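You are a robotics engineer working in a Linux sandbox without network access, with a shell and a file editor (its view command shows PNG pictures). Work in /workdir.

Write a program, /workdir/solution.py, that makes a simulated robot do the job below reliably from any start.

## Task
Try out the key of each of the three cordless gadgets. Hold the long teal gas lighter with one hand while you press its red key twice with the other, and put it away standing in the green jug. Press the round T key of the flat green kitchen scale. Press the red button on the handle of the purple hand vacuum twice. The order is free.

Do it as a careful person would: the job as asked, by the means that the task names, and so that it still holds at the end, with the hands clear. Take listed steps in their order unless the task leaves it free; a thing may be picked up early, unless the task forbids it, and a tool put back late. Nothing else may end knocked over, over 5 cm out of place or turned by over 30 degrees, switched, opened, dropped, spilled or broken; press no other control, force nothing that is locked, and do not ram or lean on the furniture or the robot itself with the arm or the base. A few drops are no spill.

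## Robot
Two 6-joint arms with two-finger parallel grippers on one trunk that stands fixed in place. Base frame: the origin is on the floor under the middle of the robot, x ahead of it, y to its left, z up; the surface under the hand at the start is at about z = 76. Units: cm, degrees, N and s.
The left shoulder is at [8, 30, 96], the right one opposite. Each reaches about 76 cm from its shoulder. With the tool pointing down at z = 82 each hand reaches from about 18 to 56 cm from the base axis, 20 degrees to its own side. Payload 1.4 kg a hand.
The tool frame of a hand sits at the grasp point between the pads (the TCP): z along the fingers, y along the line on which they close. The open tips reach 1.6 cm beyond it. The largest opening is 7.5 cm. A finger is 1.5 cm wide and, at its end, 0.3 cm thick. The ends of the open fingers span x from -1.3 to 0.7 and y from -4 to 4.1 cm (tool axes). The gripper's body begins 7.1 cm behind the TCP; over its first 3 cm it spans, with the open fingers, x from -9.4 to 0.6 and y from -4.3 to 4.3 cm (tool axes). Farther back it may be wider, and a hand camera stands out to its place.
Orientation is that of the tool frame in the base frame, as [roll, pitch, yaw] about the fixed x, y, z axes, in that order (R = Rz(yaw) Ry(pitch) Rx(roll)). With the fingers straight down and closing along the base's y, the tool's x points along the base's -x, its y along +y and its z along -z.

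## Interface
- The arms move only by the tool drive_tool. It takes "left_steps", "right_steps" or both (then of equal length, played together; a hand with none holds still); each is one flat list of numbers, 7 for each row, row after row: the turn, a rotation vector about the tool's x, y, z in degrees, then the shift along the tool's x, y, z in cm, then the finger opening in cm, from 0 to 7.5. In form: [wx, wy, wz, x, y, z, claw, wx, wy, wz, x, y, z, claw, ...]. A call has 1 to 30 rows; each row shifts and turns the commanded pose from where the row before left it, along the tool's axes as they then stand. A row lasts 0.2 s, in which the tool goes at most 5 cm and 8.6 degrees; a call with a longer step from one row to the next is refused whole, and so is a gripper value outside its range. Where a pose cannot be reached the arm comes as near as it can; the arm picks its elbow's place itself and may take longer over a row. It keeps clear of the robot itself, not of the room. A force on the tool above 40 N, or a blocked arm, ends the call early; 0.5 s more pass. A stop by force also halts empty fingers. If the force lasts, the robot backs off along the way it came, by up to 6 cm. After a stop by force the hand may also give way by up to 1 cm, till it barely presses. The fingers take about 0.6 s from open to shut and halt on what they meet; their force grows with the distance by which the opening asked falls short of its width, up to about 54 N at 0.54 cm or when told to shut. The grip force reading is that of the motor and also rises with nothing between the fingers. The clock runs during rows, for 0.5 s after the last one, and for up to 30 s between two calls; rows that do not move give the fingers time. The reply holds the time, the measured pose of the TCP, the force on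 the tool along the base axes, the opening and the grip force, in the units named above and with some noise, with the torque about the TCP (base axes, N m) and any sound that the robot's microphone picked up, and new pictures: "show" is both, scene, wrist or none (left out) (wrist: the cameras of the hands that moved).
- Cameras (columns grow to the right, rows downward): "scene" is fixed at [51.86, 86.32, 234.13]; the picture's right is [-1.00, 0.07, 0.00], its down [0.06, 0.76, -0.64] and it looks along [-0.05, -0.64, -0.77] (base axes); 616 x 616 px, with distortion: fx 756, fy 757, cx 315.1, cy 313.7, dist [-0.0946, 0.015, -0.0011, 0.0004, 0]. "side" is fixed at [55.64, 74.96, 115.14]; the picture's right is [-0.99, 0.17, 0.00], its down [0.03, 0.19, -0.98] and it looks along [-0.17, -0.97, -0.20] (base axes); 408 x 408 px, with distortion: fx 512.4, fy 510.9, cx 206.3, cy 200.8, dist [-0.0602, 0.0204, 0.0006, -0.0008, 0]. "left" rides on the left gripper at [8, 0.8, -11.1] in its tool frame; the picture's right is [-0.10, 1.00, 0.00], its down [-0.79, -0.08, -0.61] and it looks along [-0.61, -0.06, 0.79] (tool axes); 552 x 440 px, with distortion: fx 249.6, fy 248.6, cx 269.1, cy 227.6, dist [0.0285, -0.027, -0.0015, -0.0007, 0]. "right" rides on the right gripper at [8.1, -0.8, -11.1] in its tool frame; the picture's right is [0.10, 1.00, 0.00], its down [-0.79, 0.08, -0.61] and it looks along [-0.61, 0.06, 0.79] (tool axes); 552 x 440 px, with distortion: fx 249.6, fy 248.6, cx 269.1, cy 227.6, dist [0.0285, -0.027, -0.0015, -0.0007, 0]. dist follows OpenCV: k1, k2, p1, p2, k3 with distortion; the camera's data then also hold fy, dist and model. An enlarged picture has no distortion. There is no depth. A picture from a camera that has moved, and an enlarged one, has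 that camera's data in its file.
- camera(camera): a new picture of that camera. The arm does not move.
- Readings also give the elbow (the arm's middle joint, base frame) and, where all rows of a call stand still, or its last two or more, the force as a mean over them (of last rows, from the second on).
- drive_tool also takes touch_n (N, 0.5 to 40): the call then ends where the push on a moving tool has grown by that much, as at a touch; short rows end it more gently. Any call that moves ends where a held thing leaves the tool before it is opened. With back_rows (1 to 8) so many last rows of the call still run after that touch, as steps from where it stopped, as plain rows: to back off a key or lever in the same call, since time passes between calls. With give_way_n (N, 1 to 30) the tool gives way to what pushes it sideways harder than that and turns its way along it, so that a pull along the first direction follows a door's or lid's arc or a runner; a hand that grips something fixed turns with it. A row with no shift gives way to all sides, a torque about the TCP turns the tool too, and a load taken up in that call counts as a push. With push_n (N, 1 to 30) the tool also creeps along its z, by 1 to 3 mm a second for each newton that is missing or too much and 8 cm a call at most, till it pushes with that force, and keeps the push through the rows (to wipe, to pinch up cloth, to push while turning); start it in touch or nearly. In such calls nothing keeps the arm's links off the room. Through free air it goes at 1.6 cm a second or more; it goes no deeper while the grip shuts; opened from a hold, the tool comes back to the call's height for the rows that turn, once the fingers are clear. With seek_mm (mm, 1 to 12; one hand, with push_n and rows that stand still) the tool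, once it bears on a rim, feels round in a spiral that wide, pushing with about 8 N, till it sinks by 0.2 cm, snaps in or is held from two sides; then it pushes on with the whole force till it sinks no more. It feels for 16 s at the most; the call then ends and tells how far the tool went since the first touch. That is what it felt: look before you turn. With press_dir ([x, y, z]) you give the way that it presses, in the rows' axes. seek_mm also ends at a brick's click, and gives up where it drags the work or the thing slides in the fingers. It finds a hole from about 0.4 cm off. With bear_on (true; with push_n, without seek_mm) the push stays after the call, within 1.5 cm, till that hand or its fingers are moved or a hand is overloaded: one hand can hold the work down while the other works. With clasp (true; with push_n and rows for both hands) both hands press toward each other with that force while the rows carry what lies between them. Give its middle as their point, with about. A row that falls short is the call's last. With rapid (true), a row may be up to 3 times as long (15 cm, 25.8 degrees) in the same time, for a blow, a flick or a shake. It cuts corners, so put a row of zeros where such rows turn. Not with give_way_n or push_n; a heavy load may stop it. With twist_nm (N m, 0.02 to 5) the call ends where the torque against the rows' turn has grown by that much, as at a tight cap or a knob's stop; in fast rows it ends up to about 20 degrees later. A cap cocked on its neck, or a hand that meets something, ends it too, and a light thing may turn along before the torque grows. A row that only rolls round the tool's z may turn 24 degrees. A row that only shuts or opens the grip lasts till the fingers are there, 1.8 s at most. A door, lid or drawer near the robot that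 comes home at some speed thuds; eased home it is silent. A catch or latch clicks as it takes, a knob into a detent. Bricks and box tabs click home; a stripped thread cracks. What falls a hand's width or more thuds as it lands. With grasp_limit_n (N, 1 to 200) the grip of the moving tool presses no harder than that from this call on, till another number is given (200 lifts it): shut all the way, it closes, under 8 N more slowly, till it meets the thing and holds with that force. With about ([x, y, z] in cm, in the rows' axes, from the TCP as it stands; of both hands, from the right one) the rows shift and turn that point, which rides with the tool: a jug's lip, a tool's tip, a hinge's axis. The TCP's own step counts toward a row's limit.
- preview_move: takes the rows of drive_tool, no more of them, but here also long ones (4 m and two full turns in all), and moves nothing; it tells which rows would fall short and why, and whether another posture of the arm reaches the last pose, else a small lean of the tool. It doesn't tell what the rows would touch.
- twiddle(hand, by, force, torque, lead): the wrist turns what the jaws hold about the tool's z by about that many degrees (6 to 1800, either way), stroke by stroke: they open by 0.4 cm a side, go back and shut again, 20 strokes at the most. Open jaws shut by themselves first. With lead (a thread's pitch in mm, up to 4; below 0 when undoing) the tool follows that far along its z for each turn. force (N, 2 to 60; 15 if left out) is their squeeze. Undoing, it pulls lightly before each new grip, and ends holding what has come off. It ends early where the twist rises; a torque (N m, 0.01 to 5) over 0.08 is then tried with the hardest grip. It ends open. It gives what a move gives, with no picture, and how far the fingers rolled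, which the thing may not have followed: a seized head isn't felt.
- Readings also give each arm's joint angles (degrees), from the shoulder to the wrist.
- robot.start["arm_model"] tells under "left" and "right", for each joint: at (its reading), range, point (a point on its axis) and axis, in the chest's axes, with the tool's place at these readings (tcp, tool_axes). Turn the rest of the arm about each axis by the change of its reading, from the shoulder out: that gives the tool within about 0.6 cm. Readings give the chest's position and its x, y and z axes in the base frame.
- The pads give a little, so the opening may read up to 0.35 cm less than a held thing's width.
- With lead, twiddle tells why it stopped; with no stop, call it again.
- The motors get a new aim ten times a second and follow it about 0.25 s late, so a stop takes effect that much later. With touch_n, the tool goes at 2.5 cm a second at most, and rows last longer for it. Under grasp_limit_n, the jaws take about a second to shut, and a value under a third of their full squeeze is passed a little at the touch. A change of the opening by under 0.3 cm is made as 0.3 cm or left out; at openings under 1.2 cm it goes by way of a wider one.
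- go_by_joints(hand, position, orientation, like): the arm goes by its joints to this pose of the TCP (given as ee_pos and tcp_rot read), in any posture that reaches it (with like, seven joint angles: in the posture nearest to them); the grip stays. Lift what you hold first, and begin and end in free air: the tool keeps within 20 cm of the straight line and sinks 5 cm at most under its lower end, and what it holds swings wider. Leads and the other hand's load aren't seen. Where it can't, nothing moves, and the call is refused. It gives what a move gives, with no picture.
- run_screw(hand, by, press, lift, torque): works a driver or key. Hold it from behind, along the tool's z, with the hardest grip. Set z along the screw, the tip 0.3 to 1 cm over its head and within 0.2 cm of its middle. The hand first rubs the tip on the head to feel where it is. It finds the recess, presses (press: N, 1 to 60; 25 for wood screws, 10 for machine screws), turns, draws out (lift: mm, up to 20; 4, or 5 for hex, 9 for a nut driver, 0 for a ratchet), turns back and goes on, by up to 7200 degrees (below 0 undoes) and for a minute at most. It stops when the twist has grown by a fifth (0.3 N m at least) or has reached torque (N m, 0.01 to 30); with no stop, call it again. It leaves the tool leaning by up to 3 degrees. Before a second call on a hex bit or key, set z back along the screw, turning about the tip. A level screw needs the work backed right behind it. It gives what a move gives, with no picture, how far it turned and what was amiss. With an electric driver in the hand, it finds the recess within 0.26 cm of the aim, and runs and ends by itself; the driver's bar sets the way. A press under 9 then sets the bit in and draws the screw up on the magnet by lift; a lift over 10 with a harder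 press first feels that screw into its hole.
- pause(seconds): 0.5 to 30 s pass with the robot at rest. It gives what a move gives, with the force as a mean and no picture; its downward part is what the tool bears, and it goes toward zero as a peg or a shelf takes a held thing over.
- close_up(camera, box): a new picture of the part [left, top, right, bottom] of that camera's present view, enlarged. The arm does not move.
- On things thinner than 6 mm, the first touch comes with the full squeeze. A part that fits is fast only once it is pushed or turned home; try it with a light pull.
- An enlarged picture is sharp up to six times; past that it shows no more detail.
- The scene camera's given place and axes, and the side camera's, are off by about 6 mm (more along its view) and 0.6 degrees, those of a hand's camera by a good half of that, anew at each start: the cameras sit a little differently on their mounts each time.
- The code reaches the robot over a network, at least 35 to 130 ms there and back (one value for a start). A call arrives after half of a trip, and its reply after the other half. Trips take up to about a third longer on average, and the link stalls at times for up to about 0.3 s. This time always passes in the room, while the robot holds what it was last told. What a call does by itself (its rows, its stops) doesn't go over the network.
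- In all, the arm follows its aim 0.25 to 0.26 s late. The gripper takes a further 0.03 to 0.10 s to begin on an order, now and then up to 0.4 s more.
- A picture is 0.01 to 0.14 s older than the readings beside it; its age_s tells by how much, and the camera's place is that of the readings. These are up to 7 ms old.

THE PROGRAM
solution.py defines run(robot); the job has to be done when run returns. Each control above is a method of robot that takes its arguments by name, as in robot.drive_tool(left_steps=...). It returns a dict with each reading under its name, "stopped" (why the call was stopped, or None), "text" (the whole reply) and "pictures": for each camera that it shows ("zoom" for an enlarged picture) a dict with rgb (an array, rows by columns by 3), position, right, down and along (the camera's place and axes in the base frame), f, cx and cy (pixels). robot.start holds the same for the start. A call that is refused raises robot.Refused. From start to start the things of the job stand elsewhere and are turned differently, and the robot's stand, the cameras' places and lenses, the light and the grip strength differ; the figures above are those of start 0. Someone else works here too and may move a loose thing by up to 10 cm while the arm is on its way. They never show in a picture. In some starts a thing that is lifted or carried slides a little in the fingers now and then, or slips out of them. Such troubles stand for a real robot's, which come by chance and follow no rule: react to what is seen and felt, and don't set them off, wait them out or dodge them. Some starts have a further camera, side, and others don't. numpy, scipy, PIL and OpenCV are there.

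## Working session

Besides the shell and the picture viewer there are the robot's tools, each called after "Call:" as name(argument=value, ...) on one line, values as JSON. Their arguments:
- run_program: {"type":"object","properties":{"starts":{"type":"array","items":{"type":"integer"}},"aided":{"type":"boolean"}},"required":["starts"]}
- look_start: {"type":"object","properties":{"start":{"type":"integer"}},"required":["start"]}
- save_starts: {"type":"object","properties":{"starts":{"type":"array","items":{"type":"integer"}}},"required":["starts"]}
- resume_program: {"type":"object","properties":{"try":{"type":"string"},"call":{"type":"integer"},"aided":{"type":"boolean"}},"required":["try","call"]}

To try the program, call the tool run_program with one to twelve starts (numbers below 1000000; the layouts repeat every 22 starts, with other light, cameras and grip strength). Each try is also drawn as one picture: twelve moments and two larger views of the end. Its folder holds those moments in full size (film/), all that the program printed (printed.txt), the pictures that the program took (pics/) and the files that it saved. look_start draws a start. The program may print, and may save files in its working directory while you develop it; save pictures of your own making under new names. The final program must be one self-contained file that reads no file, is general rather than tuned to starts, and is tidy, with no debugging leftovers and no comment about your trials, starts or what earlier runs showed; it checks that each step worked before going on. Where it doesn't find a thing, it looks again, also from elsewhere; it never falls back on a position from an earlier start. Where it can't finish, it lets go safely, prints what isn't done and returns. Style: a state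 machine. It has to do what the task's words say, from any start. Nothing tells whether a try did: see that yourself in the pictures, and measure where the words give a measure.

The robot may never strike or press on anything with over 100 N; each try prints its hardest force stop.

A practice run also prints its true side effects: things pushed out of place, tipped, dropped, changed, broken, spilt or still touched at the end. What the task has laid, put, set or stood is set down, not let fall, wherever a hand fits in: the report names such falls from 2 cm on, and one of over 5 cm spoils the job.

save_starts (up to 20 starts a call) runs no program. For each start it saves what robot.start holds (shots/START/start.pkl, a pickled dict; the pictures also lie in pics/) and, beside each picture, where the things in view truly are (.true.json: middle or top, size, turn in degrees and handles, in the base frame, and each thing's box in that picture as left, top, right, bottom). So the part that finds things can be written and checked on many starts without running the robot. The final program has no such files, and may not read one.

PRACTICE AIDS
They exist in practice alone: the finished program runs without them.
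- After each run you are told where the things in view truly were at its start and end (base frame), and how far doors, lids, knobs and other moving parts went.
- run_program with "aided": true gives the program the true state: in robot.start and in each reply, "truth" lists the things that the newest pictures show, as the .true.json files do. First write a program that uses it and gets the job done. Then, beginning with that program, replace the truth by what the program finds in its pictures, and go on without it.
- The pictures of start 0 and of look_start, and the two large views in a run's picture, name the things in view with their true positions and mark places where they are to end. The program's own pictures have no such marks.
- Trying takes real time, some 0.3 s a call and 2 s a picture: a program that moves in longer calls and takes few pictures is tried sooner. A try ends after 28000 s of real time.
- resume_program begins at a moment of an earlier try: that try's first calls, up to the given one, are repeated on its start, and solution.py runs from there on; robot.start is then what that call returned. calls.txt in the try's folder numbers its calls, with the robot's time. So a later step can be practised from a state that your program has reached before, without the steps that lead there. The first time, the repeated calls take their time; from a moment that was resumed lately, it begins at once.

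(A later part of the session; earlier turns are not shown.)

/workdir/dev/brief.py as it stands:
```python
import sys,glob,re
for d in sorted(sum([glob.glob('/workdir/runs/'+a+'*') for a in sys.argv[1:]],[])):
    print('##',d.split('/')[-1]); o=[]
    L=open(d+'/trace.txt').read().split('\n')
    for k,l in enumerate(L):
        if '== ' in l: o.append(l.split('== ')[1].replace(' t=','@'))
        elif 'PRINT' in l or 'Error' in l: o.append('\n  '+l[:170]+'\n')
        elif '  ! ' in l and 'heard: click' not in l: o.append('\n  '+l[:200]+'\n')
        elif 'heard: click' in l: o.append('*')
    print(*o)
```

Call:
run_program(starts=[7,8,9,10,11,12,13], aided=true)

```text
start 7: the program ran to its end; ended at 282 s after 163 calls; force stops 0; side effects: none; picture: runs/021_start7/film.png
truly, at the start (base frame, cm): gas lighter middle [47.9, -25.1, 77.5], turned 102.0 degrees; lighter trigger middle [48.8, -29.0, 79.4], slid to -0.0 (shut 0.0, open 0.4); jug middle [61.4, -53.2, 84.0], turned -156.0 degrees; kitchen scale tare button middle [47.5, 3.6, 77.4], slid to -0.0 (shut 0.0, open 0.2); hand vacuum power button middle [66.3, -23.9, 91.2], slid to -0.0 (shut 0.0, open 0.2); capsule lid middle [59.0, 38.3, 100.1], turned to -0.0 degrees (shut 0.0, open 100.0); coffee machine middle [65.7, 37.7, 87.6], turned -95.0 degrees; kitchen scale middle [54.0, 7.0, 76.6], turned -95.0 degrees; hand vacuum middle [67.0, -15.9, 83.6], turned -95.0 degrees; cup middle [52.9, -47.1, 58.5], turned -95.0 degrees; water tank middle [75.7, 36.7, 86.7], turned -95.0 degrees; coffee machine cord middle [76.4, 27.6, 77.4]; toaster cancel button middle [63.1, 61.1, 79.8], slid to -0.0 (shut 0.0, open 0.2); coffee machine plug middle [81.0, 22.7, 86.0], turned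 -98.0 degrees; toaster browning dial middle [69.0, 60.1, 79.8], turned to 100.0 degrees (shut 0.0, open 250.0); sixth sideboard door middle [46.5, -17.4, 46.5], turned to 0.0 degrees (shut 0.0, open 95.0)
truly, at the end (base frame, cm): gas lighter middle [59.2, -54.3, 88.0], turned -27.0 degrees; lighter trigger middle [56.4, -53.0, 91.2], slid to -0.0 (shut 0.0, open 0.4); jug middle [61.4, -53.2, 84.0], turned -156.0 degrees; kitchen scale tare button middle [47.5, 3.6, 77.4], slid to -0.0 (shut 0.0, open 0.2); hand vacuum power button middle [66.3, -23.9, 91.2], slid to -0.0 (shut 0.0, open 0.2); capsule lid middle [59.0, 38.3, 100.1], turned to -0.0 degrees (shut 0.0, open 100.0); coffee key middle [68.1, 33.9, 96.5], slid to -0.0 (shut 0.0, open 0.4); coffee machine middle [65.7, 37.7, 87.6], turned -95.0 degrees; kitchen scale middle [54.0, 7.0, 76.6], turned -95.0 degrees; hand vacuum middle [67.0, -15.9, 83.6], turned -95.0 degrees; water tank middle [75.7, 36.7, 86.7], turned -95.0 degrees
truly, parts that move: lighter trigger slides from 0 (shut) to 4 (open) mm: -0 at the start, -0 to 3.6 on the way, -0 at the end; kitchen scale tare button slides from 0 (shut) to 2 (open) mm: -0 at the start, -0 to 2 on the way, -0 at the end; hand vacuum power button slides from 0 (shut) to 2 (open) mm: -0 at the start, -0 to 2 on the way, -0 at the end; capsule lid turns from 0 (shut) to 100 (open) degrees: -0 at the start, -0 to -0 on the way, -0 at the end; toaster cancel button slides from 0 (shut) to 2 (open) mm: -0 at the start, -0 to -0 on the way, -0 at the end; toaster browning dial turns from 0 (shut) to 250 (open) degrees: 100 at the start, 100 to 100 on the way, 100 at the end; sixth sideboard door turns from 0 (shut) to 95 (open) degrees: 0 at the start,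 0 to 0 on the way, 0 at the end; coffee key slides from 0 (shut) to 4 (open) mm: -0 at the start, -0 to -0 on the way, -0 at the end

start 8: the program ran to its end; ended at 270 s after 163 calls; force stops 0; side effects: none; picture: runs/021_start8/film.png
truly, at the start (base frame, cm): gas lighter middle [48.2, -18.0, 77.5], turned 100.0 degrees; lighter trigger middle [48.9, -21.9, 79.4], slid to -0.0 (shut 0.0, open 0.4); jug middle [61.3, -43.3, 84.0], turned 18.0 degrees; kitchen scale tare button middle [47.5, 5.0, 77.4], slid to -0.0 (shut 0.0, open 0.2); hand vacuum power button middle [66.3, -22.5, 91.2], slid to -0.0 (shut 0.0, open 0.2); capsule lid middle [59.0, 38.3, 100.1], turned to -0.0 degrees (shut 0.0, open 100.0); coffee machine middle [65.7, 37.7, 87.6], turned -95.0 degrees; kitchen scale middle [54.0, 8.4, 76.6], turned -95.0 degrees; hand vacuum middle [67.0, -14.5, 83.6], turned -95.0 degrees; water tank middle [75.7, 36.7, 86.7], turned -95.0 degrees; coffee machine cord middle [76.4, 27.6, 77.4]; toaster cancel button middle [63.1, 61.1, 79.8], slid to -0.0 (shut 0.0, open 0.2); coffee machine plug middle [81.0, 22.7, 86.0], turned -98.0 degrees; toaster browning dial middle [69.0, 60.1, 79.8], turned to 100.0 degrees (shut 0.0, open 250.0); sixth sideboard door middle [46.5, -17.4, 46.5], turned to 0.0 degrees (shut 0.0, open 95.0); fifth sideboard door middle [50.0, 19.7, 46.5], turned to 0.0 degrees (shut 0.0, open 95.0)
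truly, at the end (base frame, cm): gas lighter middle [63.2, -42.5, 88.0], turned -10.0 degrees; lighter trigger middle [60.2, -41.9, 91.2], slid to -0.0 (shut 0.0, open 0.4); jug middle [61.3, -43.3, 84.0], turned 18.0 degrees; kitchen scale tare button middle [47.5, 5.0, 77.4], slid to -0.0 (shut 0.0, open 0.2); hand vacuum power button middle [66.3, -22.5, 91.2], slid to -0.0 (shut 0.0, open 0.2); capsule lid middle [59.0, 38.3, 100.1], turned to -0.0 degrees (shut 0.0, open 100.0); coffee key middle [68.1, 33.9, 96.5], slid to -0.0 (shut 0.0, open 0.4); coffee machine middle [65.7, 37.7, 87.6], turned -95.0 degrees; kitchen scale middle [54.0, 8.4, 76.6], turned -95.0 degrees; hand vacuum middle [67.0, -14.5, 83.6], turned -95.0 degrees; water tank middle [75.7, 36.7, 86.7], turned -95.0 degrees
truly, parts that move: lighter trigger slides from 0 (shut) to 4 (open) mm: -0 at the start, -0 to 4 on the way, -0 at the end; kitchen scale tare button slides from 0 (shut) to 2 (open) mm: -0 at the start, -0 to 2 on the way, -0 at the end; hand vacuum power button slides from 0 (shut) to 2 (open) mm: -0 at the start, -0 to 2 on the way, -0 at the end; capsule lid turns from 0 (shut) to 100 (open) degrees: -0 at the start, -0 to -0 on the way, -0 at the end; toaster cancel button slides from 0 (shut) to 2 (open) mm: -0 at the start, -0 to -0 on the way, -0 at the end; toaster browning dial turns from 0 (shut) to 250 (open) degrees: 100 at the start, 100 to 100 on the way, 100 at the end; sixth sideboard door turns from 0 (shut) to 95 (open) degrees: 0 at the start, 0 to 0 on the way, 0 at the end; fifth sideboard door turns from 0 (shut) to 95 (open) degrees: 0 at the start, 0 to 0 on the way, 0 at the end

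start 9: the program ran to its end; ended at 327 s after 195 calls; force stops 0; side effects: none; picture: runs/021_start9/film.png
truly, at the start (base frame, cm): gas lighter middle [50.6, -23.5, 77.5], turned -103.0 degrees; lighter trigger middle [51.5, -19.6, 79.4], slid to -0.0 (shut 0.0, open 0.4); jug middle [55.9, -52.0, 84.0], turned -31.0 degrees; kitchen scale tare button middle [47.5, 3.8, 77.4], slid to -0.0 (shut 0.0, open 0.2); hand vacuum power button middle [66.3, -23.7, 91.2], slid to -0.0 (shut 0.0, open 0.2); capsule lid middle [59.0, 38.3, 100.1], turned to -0.0 degrees (shut 0.0, open 100.0); coffee machine middle [65.7, 37.7, 87.6], turned -95.0 degrees; kitchen scale middle [54.0, 7.2, 76.6], turned -95.0 degrees; coffee key middle [68.1, 33.9, 96.5], slid to -0.0 (shut 0.0, open 0.4); hand vacuum middle [67.0, -15.7, 83.6], turned -95.0 degrees; water tank middle [75.7, 36.7, 86.7], turned -95.0 degrees; coffee machine cord middle [76.4, 27.6, 77.4]; toaster cancel button middle [63.1, 61.1, 79.8], slid to -0.0 (shut 0.0, open 0.2); coffee machine plug middle [81.0, 22.7, 86.0], turned -98.0 degrees; toaster browning dial middle [69.0, 60.1, 79.8], turned to 100.0 degrees (shut 0.0, open 250.0); sixth sideboard door middle [46.5, -17.4, 46.5], turned to 0.0 degrees (shut 0.0, open 95.0)
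truly, at the end (base frame, cm): gas lighter middle [57.6, -53.1, 88.0], turned -26.0 degrees; lighter trigger middle [54.8, -51.7, 91.1], slid to -0.0 (shut 0.0, open 0.4); jug middle [55.9, -52.0, 84.0], turned -31.0 degrees; kitchen scale tare button middle [47.5, 3.8, 77.4], slid to -0.0 (shut 0.0, open 0.2); hand vacuum power button middle [66.3, -23.7, 91.2], slid to -0.0 (shut 0.0, open 0.2); capsule lid middle [59.0, 38.3, 100.1], turned to -0.0 degrees (shut 0.0, open 100.0); coffee key middle [68.1, 33.9, 96.5], slid to -0.0 (shut 0.0, open 0.4); coffee machine middle [65.7, 37.7, 87.6], turned -95.0 degrees; hand vacuum middle [67.0, -15.7, 83.6], turned -95.0 degrees; kitchen scale middle [54.0, 7.2, 76.6], turned -95.0 degrees; water tank middle [75.7, 36.7, 86.7], turned -95.0 degrees
truly, parts that move: lighter trigger slides from 0 (shut) to 4 (open) mm: -0 at the start, -0 to 3.8 on the way, -0 at the end; kitchen scale tare button slides from 0 (shut) to 2 (open) mm: -0 at the start, -0 to 2 on the way, -0 at the end; hand vacuum power button slides from 0 (shut) to 2 (open) mm: -0 at the start, -0 to 2 on the way, -0 at the end; capsule lid turns from 0 (shut) to 100 (open) degrees: -0 at the start, -0 to -0 on the way, -0 at the end; coffee key slides from 0 (shut) to 4 (open) mm: -0 at the start, -0 to -0 on the way, -0 at the end; toaster cancel button slides from 0 (shut) to 2 (open) mm: -0 at the start, -0 to -0 on the way, -0 at the end; toaster browning dial turns from 0 (shut) to 250 (open) degrees: 100 at the start, 100 to 100 on the way, 100 at the end; sixth sideboard door turns from 0 (shut) to 95 (open) degrees: 0 at the start, 0 to 0 on the way, 0 at the end

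start 10: the program ran to its end; ended at 286 s after 168 calls; force stops 0; side effects: none; picture: runs/021_start10/film.png
truly, at the start (base frame, cm): gas lighter middle [53.1, -17.6, 77.5], turned -77.0 degrees; lighter trigger middle [52.2, -13.7, 79.4], slid to -0.0 (shut 0.0, open 0.4); jug middle [51.7, -48.9, 84.0], turned -56.0 degrees; kitchen scale tare button middle [47.5, 5.5, 77.4], slid to -0.0 (shut 0.0, open 0.2); hand vacuum power button middle [66.3, -22.0, 91.2], slid to -0.0 (shut 0.0, open 0.2); capsule lid middle [59.0, 38.3, 100.1], turned to -0.0 degrees (shut 0.0, open 100.0); coffee machine middle [65.7, 37.7, 87.6], turned -95.0 degrees; kitchen scale middle [54.0, 8.9, 76.6], turned -95.0 degrees; coffee key middle [68.1, 33.9, 96.5], slid to -0.0 (shut 0.0, open 0.4); hand vacuum middle [67.0, -14.0, 83.6], turned -95.0 degrees; water tank middle [75.7, 36.7, 86.7], turned -95.0 degrees; coffee machine cord middle [76.4, 27.6, 77.4]; toaster cancel button middle [63.1, 61.1, 79.8], slid to -0.0 (shut 0.0, open 0.2); coffee machine plug middle [81.0, 22.7, 86.0], turned -98.0 degrees; toaster browning dial middle [69.0, 60.1, 79.8], turned to 100.0 degrees (shut 0.0, open 250.0); sixth sideboard door middle [46.5, -17.4, 46.5], turned to 0.0 degrees (shut 0.0, open 95.0)
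truly, at the end (base frame, cm): gas lighter middle [52.7, -50.8, 88.0], turned -20.0 degrees; lighter trigger middle [49.9, -49.5, 91.1], slid to -0.0 (shut 0.0, open 0.4); jug middle [51.7, -48.9, 84.0], turned -56.0 degrees; kitchen scale tare button middle [47.5, 5.5, 77.4], slid to -0.0 (shut 0.0, open 0.2); hand vacuum power button middle [66.3, -22.0, 91.2], slid to -0.0 (shut 0.0, open 0.2); capsule lid middle [59.0, 38.3, 100.1], turned to -0.0 degrees (shut 0.0, open 100.0); coffee key middle [68.1, 33.9, 96.5], slid to -0.0 (shut 0.0, open 0.4); coffee machine middle [65.7, 37.7, 87.6], turned -95.0 degrees; kitchen scale middle [54.0, 8.9, 76.6], turned -95.0 degrees; hand vacuum middle [67.0, -14.0, 83.6], turned -95.0 degrees; water tank middle [75.7, 36.7, 86.7], turned -95.0 degrees
truly, parts that move: lighter trigger slides from 0 (shut) to 4 (open) mm: -0 at the start, -0 to 4 on the way, -0 at the end; kitchen scale tare button slides from 0 (shut) to 2 (open) mm: -0 at the start, -0 to 2 on the way, -0 at the end; hand vacuum power button slides from 0 (shut) to 2 (open) mm: -0 at the start, -0 to 2 on the way, -0 at the end; capsule lid turns from 0 (shut) to 100 (open) degrees: -0 at the start, -0 to -0 on the way, -0 at the end; coffee key slides from 0 (shut) to 4 (open) mm: -0 at the start, -0 to -0 on the way, -0 at the end; toaster cancel button slides from 0 (shut) to 2 (open) mm: -0 at the start, -0 to -0 on the way, -0 at the end; toaster browning dial turns from 0 (shut) to 250 (open) degrees: 100 at the start, 100 to 100 on the way, 100 at the end; sixth sideboard door turns from 0 (shut) to 95 (open) degrees: 0 at the start, 0 to 0 on the way, 0 at the end

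start 11: the program ran to its end; ended at 308 s after 193 calls; force stops 0; side effects: none; picture: runs/021_start11/film.png
truly, at the start (base frame, cm): gas lighter middle [52.8, -23.4, 77.5], turned 91.0 degrees; lighter trigger middle [52.9, -27.4, 79.4], slid to -0.0 (shut 0.0, open 0.4); jug middle [55.3, -51.0, 84.0], turned 64.0 degrees; kitchen scale tare button middle [47.5, 2.4, 77.4], slid to -0.0 (shut 0.0, open 0.2); hand vacuum power button middle [66.3, -25.1, 91.2], slid to -0.0 (shut 0.0, open 0.2); coffee machine middle [65.7, 37.7, 87.6], turned -95.0 degrees; hand vacuum middle [67.0, -17.1, 83.6], turned -95.0 degrees; kitchen scale middle [54.0, 5.8, 76.6], turned -95.0 degrees; water tank middle [75.7, 36.7, 86.7], turned -95.0 degrees; coffee machine cord middle [76.4, 27.6, 77.4]; toaster cancel button middle [63.1, 61.1, 79.8], slid to -0.0 (shut 0.0, open 0.2); coffee machine plug middle [81.0, 22.7, 86.0], turned -98.0 degrees; toaster browning dial middle [69.0, 60.1, 79.8], turned to 100.0 degrees (shut 0.0, open 250.0); sixth sideboard door middle [46.5, -17.4, 46.5], turned to 0.0 degrees (shut 0.0, open 95.0); fifth sideboard door middle [50.0, 19.7, 46.5], turned to 0.0 degrees (shut 0.0, open 95.0)
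truly, at the end (base frame, cm): gas lighter middle [56.1, -49.1, 88.0], turned -17.0 degrees; lighter trigger middle [53.2, -47.9, 91.2], slid to -0.0 (shut 0.0, open 0.4); jug middle [55.3, -51.0, 84.0], turned 64.0 degrees; kitchen scale tare button middle [47.5, 2.4, 77.4], slid to -0.0 (shut 0.0, open 0.2); hand vacuum power button middle [66.3, -25.1, 91.2], slid to -0.0 (shut 0.0, open 0.2); capsule lid middle [59.0, 38.3, 100.1], turned to -0.0 degrees (shut 0.0, open 100.0); coffee key middle [68.1, 33.9, 96.5], slid to -0.0 (shut 0.0, open 0.4); coffee machine middle [65.7, 37.7, 87.6], turned -95.0 degrees; hand vacuum middle [67.0, -17.1, 83.6], turned -95.0 degrees; kitchen scale middle [54.0, 5.8, 76.6], turned -95.0 degrees; water tank middle [75.7, 36.7, 86.7], turned -95.0 degrees
truly, parts that move: lighter trigger slides from 0 (shut) to 4 (open) mm: -0 at the start, -0 to 4 on the way, -0 at the end; kitchen scale tare button slides from 0 (shut) to 2 (open) mm: -0 at the start, -0 to 2 on the way, -0 at the end; hand vacuum power button slides from 0 (shut) to 2 (open) mm: -0 at the start, -0 to 2 on the way, -0 at the end; toaster cancel button slides from 0 (shut) to 2 (open) mm: -0 at the start, -0 to -0 on the way, -0 at the end; toaster browning dial turns from 0 (shut) to 250 (open) degrees: 100 at the start, 100 to 100 on the way, 100 at the end; sixth sideboard door turns from 0 (shut) to 95 (open) degrees: 0 at the start, 0 to 0 on the way, 0 at the end; fifth sideboard door turns from 0 (shut) to 95 (open) degrees: 0 at the start, 0 to 0 on the way, 0 at the end; capsule lid turns from 0 (shut) to 100 (open) degrees: -0 at the start, -0 to -0 on the way, -0 at the end

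start 12: the program ran to its end; ended at 278 s after 166 calls; force stops 0; side effects: none; picture: runs/021_start12/film.png
truly, at the start (base frame, cm): gas lighter middle [49.7, -20.5, 77.5], turned -76.0 degrees; lighter trigger middle [48.7, -16.6, 79.4], slid to -0.0 (shut 0.0, open 0.4); jug middle [49.5, -52.9, 84.0], turned 57.0 degrees; kitchen scale tare button middle [47.5, 6.0, 77.4], slid to -0.0 (shut 0.0, open 0.2); hand vacuum power button middle [66.3, -21.5, 91.2], slid to -0.0 (shut 0.0, open 0.2); capsule lid middle [59.0, 38.3, 100.1], turned to -0.0 degrees (shut 0.0, open 100.0); coffee machine middle [65.7, 37.7, 87.6], turned -95.0 degrees; kitchen scale middle [54.0, 9.4, 76.6], turned -95.0 degrees; coffee key middle [68.1, 33.9, 96.5], slid to -0.0 (shut 0.0, open 0.4); hand vacuum middle [67.0, -13.5, 83.6], turned -95.0 degrees; water tank middle [75.7, 36.7, 86.7], turned -95.0 degrees; coffee machine cord middle [76.4, 27.6, 77.4]; toaster cancel button middle [63.1, 61.1, 79.8], slid to -0.0 (shut 0.0, open 0.2); coffee machine plug middle [81.0, 22.7, 86.0], turned -98.0 degrees; toaster browning dial middle [69.0, 60.1, 79.8], turned to 100.0 degrees (shut 0.0, open 250.0); sixth sideboard door middle [46.5, -17.4, 46.5], turned to 0.0 degrees (shut 0.0, open 95.0)
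truly, at the end (base frame, cm): gas lighter middle [50.2, -50.8, 88.3], turned -21.0 degrees; lighter trigger middle [47.8, -49.6, 91.7], slid to -0.0 (shut 0.0, open 0.4); jug middle [49.5, -52.9, 84.0], turned 57.0 degrees; kitchen scale tare button middle [47.5, 6.0, 77.4], slid to -0.0 (shut 0.0, open 0.2); hand vacuum power button middle [66.3, -21.5, 91.2], slid to -0.0 (shut 0.0, open 0.2); capsule lid middle [59.0, 38.3, 100.1], turned to -0.0 degrees (shut 0.0, open 100.0); coffee key middle [68.1, 33.9, 96.5], slid to -0.0 (shut 0.0, open 0.4); coffee machine middle [65.7, 37.7, 87.6], turned -95.0 degrees; kitchen scale middle [54.0, 9.4, 76.6], turned -95.0 degrees; hand vacuum middle [67.0, -13.5, 83.6], turned -95.0 degrees; water tank middle [75.7, 36.7, 86.7], turned -95.0 degrees
truly, parts that move: lighter trigger slides from 0 (shut) to 4 (open) mm: -0 at the start, -0 to 3.8 on the way, -0 at the end; kitchen scale tare button slides from 0 (shut) to 2 (open) mm: -0 at the start, -0 to 2 on the way, -0 at the end; hand vacuum power button slides from 0 (shut) to 2 (open) mm: -0 at the start, -0 to 2 on the way, -0 at the end; capsule lid turns from 0 (shut) to 100 (open) degrees: -0 at the start, -0 to -0 on the way, -0 at the end; coffee key slides from 0 (shut) to 4 (open) mm: -0 at the start, -0 to -0 on the way, -0 at the end; toaster cancel button slides from 0 (shut) to 2 (open) mm: -0 at the start, -0 to -0 on the way, -0 at the end; toaster browning dial turns from 0 (shut) to 250 (open) degrees: 100 at the start, 100 to 100 on the way, 100 at the end; sixth sideboard door turns from 0 (shut) to 95 (open) degrees: 0 at the start, 0 to 0 on the way, 0 at the end

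start 13: the program ran to its end; ended at 264 s after 164 calls; force stops 0; side effects: none; picture: runs/021_start13/film.png
truly, at the start (base frame, cm): gas lighter middle [51.4, -21.1, 77.5], turned 84.0 degrees; lighter trigger middle [51.0, -25.1, 79.4], slid to -0.0 (shut 0.0, open 0.4); jug middle [52.0, -49.0, 84.0], turned -22.0 degrees; kitchen scale tare button middle [47.5, 0.9, 77.4], slid to -0.0 (shut 0.0, open 0.2); hand vacuum power button middle [66.3, -26.6, 91.2], slid to -0.0 (shut 0.0, open 0.2); capsule lid middle [59.0, 38.3, 100.1], turned to -0.0 degrees (shut 0.0, open 100.0); coffee machine middle [65.7, 37.7, 87.6], turned -95.0 degrees; hand vacuum middle [67.0, -18.6, 83.6], turned -95.0 degrees; kitchen scale middle [54.0, 4.3, 76.6], turned -95.0 degrees; cup middle [52.9, -47.1, 58.5], turned -95.0 degrees; water tank middle [75.7, 36.7, 86.7], turned -95.0 degrees; coffee machine cord middle [76.4, 27.6, 77.4]; toaster cancel button middle [63.1, 61.1, 79.8], slid to -0.0 (shut 0.0, open 0.2); coffee machine plug middle [81.0, 22.7, 86.0], turned -98.0 degrees; toaster browning dial middle [69.0, 60.1, 79.8], turned to 100.0 degrees (shut 0.0, open 250.0); sixth sideboard door middle [46.5, -17.4, 46.5], turned to 0.0 degrees (shut 0.0, open 95.0)
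truly, at the end (base frame, cm): gas lighter middle [53.8, -49.9, 88.0], turned -23.0 degrees; lighter trigger middle [51.0, -48.5, 91.1], slid to -0.0 (shut 0.0, open 0.4); jug middle [52.0, -49.0, 84.0], turned -22.0 degrees; kitchen scale tare button middle [47.5, 0.9, 77.4], slid to -0.0 (shut 0.0, open 0.2); hand vacuum power button middle [66.3, -26.6, 91.2], slid to -0.0 (shut 0.0, open 0.2); capsule lid middle [59.0, 38.3, 100.1], turned to -0.0 degrees (shut 0.0, open 100.0); coffee key middle [68.1, 33.9, 96.5], slid to -0.0 (shut 0.0, open 0.4); coffee machine middle [65.7, 37.7, 87.6], turned -95.0 degrees; hand vacuum middle [67.0, -18.6, 83.6], turned -95.0 degrees; kitchen scale middle [54.0, 4.3, 76.6], turned -95.0 degrees; water tank middle [75.7, 36.7, 86.7], turned -95.0 degrees
truly, parts that move: lighter trigger slides from 0 (shut) to 4 (open) mm: -0 at the start, -0 to 3.1 on the way, -0 at the end; kitchen scale tare button slides from 0 (shut) to 2 (open) mm: -0 at the start, -0 to 2 on the way, -0 at the end; hand vacuum power button slides from 0 (shut) to 2 (open) mm: -0 at the start, -0 to 2 on the way, -0 at the end; capsule lid turns from 0 (shut) to 100 (open) degrees: -0 at the start, -0 to -0 on the way, -0 at the end; toaster cancel button slides from 0 (shut) to 2 (open) mm: -0 at the start, -0 to -0 on the way, -0 at the end; toaster browning dial turns from 0 (shut) to 250 (open) degrees: 100 at the start, 100 to 100 on the way, 100 at the end; sixth sideboard door turns from 0 (shut) to 95 (open) degrees: 0 at the start, 0 to 0 on the way, 0 at the end; coffee key slides from 0 (shut) to 4 (open) mm: -0 at the start, -0 to -0 on the way, -0 at the end
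```

```bash
cd /workdir/dev; ls; wc -l src/*.py; python3 brief.py 021 | head -150
```

```text
S.py
ba.py
ba11.pkl
ba21.pkl
ba8.pkl
brief.py
e1.py
e2.py
e3.py
e4.py
ed.py
err0.py
fitm.py
harness.py
ik1.py
ik2.py
ik3.py
lay.py
lib0.py
m1.png
m2.png
meas.py
mk.py
mont.py
runs
sag.py
sag2.py
sag3.py
shots
sim.py
simr.py
sph.py
src
src_011
stiff.py
summ.py
t1.py
t10.py
t11.py
t12.py
t13.py
t14.py
t15.py
t16.py
t17.py
t18.py
t19.py
t2.py
t20.py
t21.py
t22.py
t23.py
t24.py
t25.py
t3.py
t4.py
t5.py
t6.py
t7.py
t8.py
t9.py
tcal.py
v.py
x1.py
x2.py
x3.py
x4.py
   90 src/a_geom.py
  141 src/b_arm.py
  179 src/c_view.py
  167 src/d_things.py
  159 src/e_rig.py
  592 src/f_job.py
 1328 total
## 021_start10
survey@0 try_vacuum@37 * try_vacuum@66 * try_scale@83 * pick_up@109 try_lighter@150 * try_lighter@197 * stow@216 verify@272 finish@277
## 021_start11
survey@0 try_vacuum@36 * try_vacuum@69 * try_scale@87 * pick_up@112 shift@147 pick_up@160 try_lighter@194 * try_lighter@223 * stow@241 verify@296 finish@299
## 021_start12
survey@0 try_vacuum@36 * try_vacuum@67 * try_scale@84 * pick_up@109 try_lighter@146 * try_lighter@193 * stow@211 verify@265 finish@267
## 021_start13
survey@0 try_vacuum@36 * try_vacuum@67 * try_scale@84 * pick_up@110 try_lighter@148 * try_lighter@178 * stow@197 verify@252 finish@254
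## 021_start7
survey@0 try_vacuum@38 * try_vacuum@70 * try_scale@88 * pick_up@115 try_lighter@153 * try_lighter@187 * stow@207 verify@267 finish@273
## 021_start8
survey@0 try_vacuum@37 * try_vacuum@68 * try_scale@85 * pick_up@113 try_lighter@152 * try_lighter@182 * stow@201 verify@258 finish@260
## 021_start9
survey@0 try_vacuum@36 * try_vacuum@67 * try_scale@83 * pick_up@109 shift@144 pick_up@159 try_lighter@192 * try_lighter@241 * stow@259 verify@316 finish@318
```

```bash
cd /workdir/dev; cat mk.py; cat harness.py; cat src/a_geom.py src/b_arm.py
```

```text
import glob,sys
def source(): return ''.join(open(f).read() for f in sorted(glob.glob('/workdir/dev/src/[a-y]_*.py')))
if __name__=='__main__':
    s=source()
    for f in sys.argv[1:]: s+='\n\n'+open('/workdir/dev/'+f).read()
    open('/workdir/solution.py','w').write(s.rstrip('\n')+'\n')
import pickle, time, traceback
np.set_printoptions(precision=2, suppress=True, linewidth=200)
LOG=[]; TR=[]
def tr(*a): TR.append('[%d] '%(len(LOG)-1)+' '.join(str(x) for x in a))
def strip(r):
    r=dict(r)
    if 'pictures' in r: r['pictures']={k:{a:b for a,b in p.items() if a!='rgb'} for k,p in r['pictures'].items()}
    return r
TRUTH={}
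def see(r):
    t=r.get('truth') or []; t=t['things'] if isinstance(t,dict) else t
    for x in t: TRUTH[x['name']]=x
class Spy:
    def __init__(s,r): s.r=r; s.start=r.start; s.Refused=r.Refused; LOG.append(('start',{},strip(r.start),None)); see(r.start); s.rig=None
    def __getattr__(s,n):
        f=getattr(s.r,n)
        def g(**k):
            r=f(**k); LOG.append((n,k,strip(r),None)); see(r); s.last=r
            ex=[l for l in r['text'].split('\n') if n=='drive_tool' and l and not l.startswith(('time','left_','right_','chest','left joints','right joints','stops so far'))]
            if ex or r.get('stopped'): tr('  !',r.get('stopped'),ex)
            return r
        return g
_run=run
def run(robot):
    try: _run(Spy(robot))
    except BaseException: tr(traceback.format_exc()); print(traceback.format_exc()[-600:])
    finally:
        pickle.dump(LOG,open('log.pkl','wb')); pickle.dump(SNAP,open('snap.pkl','wb')); open('trace.txt','w').write('\n'.join(TR)+'\n')

# ---- traces
def _truth(name):
    T=TRUTH
    try:
        if name=='lighter': t=T['lighter trigger']; return np.array(t['centre'])-np.array(t['axis'])*(0.4+t['now']), (T['gas lighter']['yaw'],T['gas lighter']['tilt'])
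        if name=='vacuum': return np.array(T['hand vacuum power button']['centre'])+[0,0,.2], T['hand vacuum']['yaw']+180
        if name=='scale': return np.array(T['kitchen scale tare button']['centre'])+[0,0,.1], T['kitchen scale']['yaw']+90
        if name=='jug': y=T['jug']['yaw']; return np.array(T['jug']['centre'])+8*UP+2.35*heading(y), (y+360)%360-180
    except KeyError: pass
    return None,None
def _cmp(name,pose):
    p,y=_truth(name)
    return '%s %s yaw %.0f up %s'%(name,pose.p,bearing(pose.R[:,0]),pose.R[:,2])+('' if p is None else ' | err %s true %s'%(pose.p-p,y))
def _wrap(cls,name,before=None,after=None):
    if not hasattr(cls,name): return
    f=getattr(cls,name)
    def g(s,*a,**k):
        if before: before(s,*a,**k)
        r=f(s,*a,**k)
        if after: after(s,r,*a,**k)
        return r
    g.__name__=name; setattr(cls,name,g)
def _now(): return next(l[2]['time'] for l in LOG[::-1] if 'time' in l[2])
SNAP={}
def _snap(s):
    s.rig.dbg=None
    SNAP[len(LOG)-1]=dict(arms=[{k:getattr(a,k) for k in 'offset shift mount q read_q aim gap asked_gap load'.split()} for a in s.rig.arms],counter=s.rig.counter,worktop=s.worktop,poses={k:tuple(v) for k,v in s.poses.items()},held=s.held and tuple(s.held),obstacles=dict(s.rig.obstacles))
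for _n in 'seek survey try_vacuum try_scale pick_up shift try_lighter stow recover finish verify'.split():
    _wrap(Job,_n,before=lambda s,_n=_n: (_snap(s),tr('== %s t=%.0f'%(_n,_now()))))
_wrap(Job,'remember',after=lambda s,r,th,pose: tr('  at',_cmp(th.name,pose)))
_wrap(Job,'measure_key',after=lambda s,r,th,*a: tr('  key',_cmp(th.name,r)))
_wrap(Job,'check_hold',after=lambda s,r,*a,**k: tr('  hold',s.held.p,rotvec(s.held.R@rot([180,0,0])),'gap',s.holder.gap,_cmp('lighter',s.carried())))
_wrap(Job,'sight_key',after=lambda s,r,*a: tr('  sight',r))
_wrap(Job,'push',before=lambda s,arm,key,F,b: tr('   push',F,'give %.2f'%arm.give(arm.q,key()),b and ('%.2f'%b.give(b.q,key()),arm.q.round(),b.q.round())))
_wrap(Job,'plan_grip',after=lambda s,r,l,g,*a: len(g)>20 and tr('  grip',r[0]))
_wrap(Job,'press',before=lambda s,th,arm,R,key,*a: setattr(s.rig,'dbg',(arm,key)),after=lambda s,*a: setattr(s.rig,'dbg',None))
def _dbg(s,r,*a,**k):
    if getattr(s,'dbg',None):
        arm,key=s.dbg; L=LOG[-1][2]
        tr('    off',(arm.pose().p-fingertip_on(key(),arm.pose().R,0).p)@key().R,'F',L[arm.hand+'_contact_force'],'clicks',s.clicks,'now',[TRUTH[n]['now'] for n in ('hand vacuum power button','kitchen scale tare button','lighter trigger') if n in TRUTH])
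_wrap(Rig,'play',after=_dbg)
_fit=fit
def fit(thing,views,*a,**k):
    r=_fit(thing,views,*a,**k)
    import sys
    if sys._getframe(1).f_code.co_name!='search': tr('    fit',thing.name,len(views),r[1].astype(int).tolist())
    return r
_print=print
def print(*a): tr('PRINT',*a); _print(*a)
"""Try the keys of a hand vacuum, a kitchen scale and a gas lighter, and stand the lighter in a jug.

Lengths are in cm, angles in degrees and forces in N, all in the base frame unless said otherwise.
"""
import itertools
from collections import Counter, namedtuple
from contextlib import contextmanager

import cv2
import numpy as np
from scipy.spatial.transform import Rotation

UP = np.array([0.0, 0.0, 1.0])
HANDS = ("left", "right")


class Setback(Exception):
    """A step did not work out; the state machine decides how to go on."""


# ---------------------------------------------------------------- geometry

def unit(v):
    v = np.asarray(v, float)
    return v / np.linalg.norm(v, axis=-1, keepdims=True)


def length(v):
    return np.linalg.norm(v, axis=-1)


def rot(vector):
    return Rotation.from_rotvec(np.asarray(vector, float), degrees=True).as_matrix()


def rotvec(matrix):
    return Rotation.from_matrix(matrix).as_rotvec(degrees=True)


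def heading(angle):
    return np.array([np.cos(np.radians(angle)), np.sin(np.radians(angle)), 0.0])


def bearing(v):
    return np.degrees(np.arctan2(v[1], v[0]))


def frame(z, x):
    """The axes whose z is given and whose x lies nearest to the given x."""
    z = unit(z)
    x = unit(x - np.dot(x, z) * z)
    return np.column_stack([x, np.cross(z, x), z])


def leaning(toward, tilt, roll=0.0):
    """Tool axes with the fingers tilted from straight down toward a bearing, then rolled."""
    return rot([0, 0, toward]) @ rot([0, 180 - tilt, 0]) @ rot([0, 0, roll])


def in_sight(eye, points, middles, radii):
    """Which of the points can be seen from the eye past the balls."""
    lines, middles = points - eye, middles - eye
    nearest = unit(lines) @ middles.T
    along = np.clip(nearest, 0, length(lines)[:, None] - 0.5)
    return ((middles ** 2).sum(1) - 2 * along * nearest + along ** 2 > radii ** 2).all(1)


class Pose(namedtuple("Pose", "p R")):
    """A place and its axes."""

    def at(self, local):
        return self.p + np.asarray(local, float) @ self.R.T

    def local(self, points):
        return (points - self.p) @ self.R

    def __matmul__(self, other):
        return Pose(self.at(other.p), self.R @ other.R)

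    def inverse(self):
        return Pose(-self.p @ self.R, self.R.T)

    def shifted(self, by):
        return Pose(self.p + by, self.R)

    def nudged(self, step):
        """Shifted by step[:3] and turned by step[3:], both along its own axes."""
        return self @ Pose(np.asarray(step[:3], float), rot(step[3:]))


# ---------------------------------------------------------------- arms

JOINTS = [0, 1, 3, 4, 5, 6]                          # the readings that belong to real joints
SHOULDER = np.eye(6)[1]                              # a degree of the joint that lowers the whole arm
STIFFNESS = np.array([2.44, 2.44, 2.44, 0.305, 0.305, 0.305])   # N cm per square degree
FRICTION = np.array([0.3, 0.6, 0.5, 0.4, 0.4, 0.35])     # how far the joints trail their command
PLAY = np.array([0.15, 0, 0, 0, 0.12, 0])                # backlash of the joints that bear no weight
SAG = np.array([0.3, 0.15, 0.47])                        # how far upper arm, forearm and hand bend when level
STRAIGHTEST = 31.0                                       # with a straighter elbow the force readings run wild
FINGERTIP = np.array([0.0, 0.0, 1.55])                   # middle of the shut fingers' end, tool axes
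# Balls (x, y, z, radius) that cover the hand, in tool axes; a finger's y counts from its pad.
FINGER_BALLS = np.array([[0, 0.15, 1.0, 0.6], [-0.7, 0.4, -0.5, 1.2], [-0.6, 0.7, -2.6, 1.3],
                         [-3, 0.8, -2.5, 1.3], [-5.5, 0.8, -4.2, 1.3], [-8, 0.8, -4.8, 1.3]])
HAND_BALLS = np.array([[x, y, -6.8, 2.3] for x in (-1.6, -4.4, -7.2) for y in (-3, 0, 3)]
                      + [[-4.4, 0, z, 3.3] for z in (-10, -13.5, -17)]
                      + [[x, 0, -12.6, 1.2] for x in (1, 3.2, 5.4)] + [[-8, 0, -10, 1.9], [8.6, 0, -12.3, 2.4]])
NO_LOAD = np.zeros((0, 4))


class Arm:
    """Kinematics of one arm, with the calibration that turns its readings into true poses."""

    def __init__(self, start, hand):
        model = start["arm_model"][hand]
        chest = Pose(np.array(start["chest position"]), np.array(start["chest axes"]).T)
        self.hand = hand
        self.side = 1 if hand == "left" else -1
        self.home = np.array(model["at"])[JOINTS]
        self.low, self.high = np.array(model["range"])[JOINTS].T
        self.low[2] = STRAIGHTEST
        self.points = chest.at(model["point"])[JOINTS]
        self.axes = unit(np.array(model["axis"])[JOINTS] @ chest.R.T)
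        self.skews = np.cross(np.eye(3), self.axes[:, None])
        self.tool = chest @ Pose(np.array(model["tcp"]), rot(rotvec(np.array(model["tool_axes"]).T)))
        self.shoulder = self.points[1]
        self.offset, self.shift, self.mount = np.zeros(6), np.zeros(3), np.zeros(6)
        self.q = self.read_q = self.aim = self.home      # posture, as read, as commanded
        self.gap = self.asked_gap = min(7.5, start[hand + "_finger_gap"])
        self.load = NO_LOAD                              # balls that cover what the hand holds
        self.trail = []                                  # postures passed since it last travelled in free air

    def note(self, reply):
        if self.hand + "_joint angles" in reply:
            self.read_q = np.array(reply[self.hand + "_joint angles"])[JOINTS]
            self.q = np.clip(self.q, self.read_q - PLAY, self.read_q + PLAY)
            self.gap = reply[self.hand + "_finger_gap"]

    def chain(self, q, true=True):
        """Tool place and axes, joint places and joint axes for one posture or a stack of them."""
        angles = np.radians(q + true * self.offset - self.home)
        angles[..., 1:4] += true * np.radians(SAG) * np.sin(np.radians(np.cumsum(q[..., 1:4], -1)))
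        angles = angles[..., None, None]
        turns = np.eye(3) + np.sin(angles) * self.skews + (1 - np.cos(angles)) * (self.skews @ self.skews)
        R, t = np.broadcast_to(np.eye(3), turns.shape[:-3] + (3, 3)), true * self.shift
        places, axes = [], []
        for j, point in enumerate(self.points):
            places.append(R @ point + t)
            axes.append(R @ self.axes[j])
            R = R @ turns[..., j, :, :]
            t = places[-1] - R @ point
        return R @ self.tool.p + t, R @ self.tool.R, np.stack(places, -2), np.stack(axes, -2)

    def pose(self, q=None, true=True):
        return Pose(*self.chain(self.q if q is None else q, true)[:2])

    def solve(self, goal, seed=None, true=True, margin=4.0):
        """The posture that puts the tool at goal, clear of the joint limits, or None."""
        if seed is None:
            toward = bearing(goal.p - self.shoulder)
            roll = (leaning(toward, 30).T @ goal.R)[:, 0]
            seed = [-self.side * toward, 30, 80, 50, 90, -self.side * bearing(roll)]
        q = np.clip(seed, self.low + margin, self.high - margin)
        for _ in range(30):
            p, R, places, axes = self.chain(q, true)
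            error = np.r_[goal.p - p, 20 * cv2.Rodrigues(goal.R @ R.T)[0].ravel()]
            if length(error) < 0.01:
                return q
            J = np.vstack([np.cross(axes, p - places).T, 20 * axes.T])
            step = np.degrees(np.linalg.solve(J.T @ J + 0.3 * np.eye(6), J.T @ error))
            q = np.clip(q + step * min(1, 25 / np.abs(step).max()), self.low + margin, self.high - margin)
        return None

    def aim_for(self, q):
        """The command that brings the arm to a near posture: each joint past it by as much as it will trail."""
        way, lead = q - self.q, np.clip(self.aim - self.q, -3 * FRICTION, 3 * FRICTION)
        least = FRICTION * np.clip(way / 0.6, -1, 1)
        too_little = (np.abs(way) > 0.12) & ((least - lead) * way > 0)
        return q + np.where(too_little, least, lead)

    def rows(self, way, count, rest):
        """Rows for drive_tool that ease through the postures of way and then stand still."""
        shares = (1 - np.cos(np.linspace(0, np.pi, count + 1))) / 2
        qs = np.array([np.interp(shares, np.linspace(0, 1, len(way)), joint) for joint in way.T]).T
        p, R = self.chain(qs, False)[:2]
        back = np.swapaxes(R[:-1], 1, 2)
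        steps = np.c_[rotvec(back @ R[1:]), np.einsum("nij,nj->ni", back, np.diff(p, axis=0))]
        steps = np.diff(steps.cumsum(0).round(2), axis=0, prepend=0)       # the robot keeps two decimals
        return np.c_[np.vstack([steps, np.zeros((rest, 6))]), np.full(count + rest, self.asked_gap)]

    def levers(self, point, q=None):
        """For each joint, how a point of the hand moves when the joint turns by a degree."""
        _, _, places, axes = self.chain(self.q if q is None else q)
        return np.radians(np.cross(axes, point - places))

    def turn_for(self, point, shift):
        """The turn of shoulder and wrist that shifts a point of the hand. The elbow would make it bob."""
        turn, used = np.zeros(6), [1, 3, 4]
        turn[used] = np.linalg.solve(self.levers(point)[used].T, shift)
        return turn

    def windup(self, point, force):
        """How far the joints have to be commanded past their place to exert force at point."""
        return self.levers(point) @ force / STIFFNESS

    def give(self, q, key):
        """How far the command has to lead the hand for each newton that it puts on a key."""
        levers = self.levers(key.p, q)
        return length(levers @ key.R[:, 2] / STIFFNESS @ levers)

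    def balls(self, q, loaded=True):
        """Middles and radii of balls that cover the forearm, the hand and its load."""
        p, R, places, axes = self.chain(q)
        finger = FINGER_BALLS + [0, self.asked_gap / 2, 0, 0]
        hand = np.vstack([finger, finger * [1, -1, 1, 1], HAND_BALLS] + [self.load] * loaded)
        elbow, wrist, crossing = (places[..., j, None, :] for j in (2, 3, 4))
        motor = axes[..., 4, None, :] * self.side
        crossing = crossing + ((wrist - crossing) * motor).sum(-1, keepdims=True) * motor
        forearm = wrist + np.linspace(0, 1, 6)[:, None] * (elbow - wrist)
        middles = [p[..., None, :] + hand[:, :3] @ np.swapaxes(R, -1, -2), forearm,
                   crossing + 5 * motor, crossing + 7 * motor, (crossing + wrist) / 2 + 2 * motor]
        return np.concatenate(middles, -2), np.r_[hand[:, 3], [4.0] * 6, [3.6] * 3]


@contextmanager
def unloaded(arm):
    """Plan for a while as if the arm held nothing."""
    load, arm.load = arm.load, NO_LOAD
    yield
    arm.load = load
```

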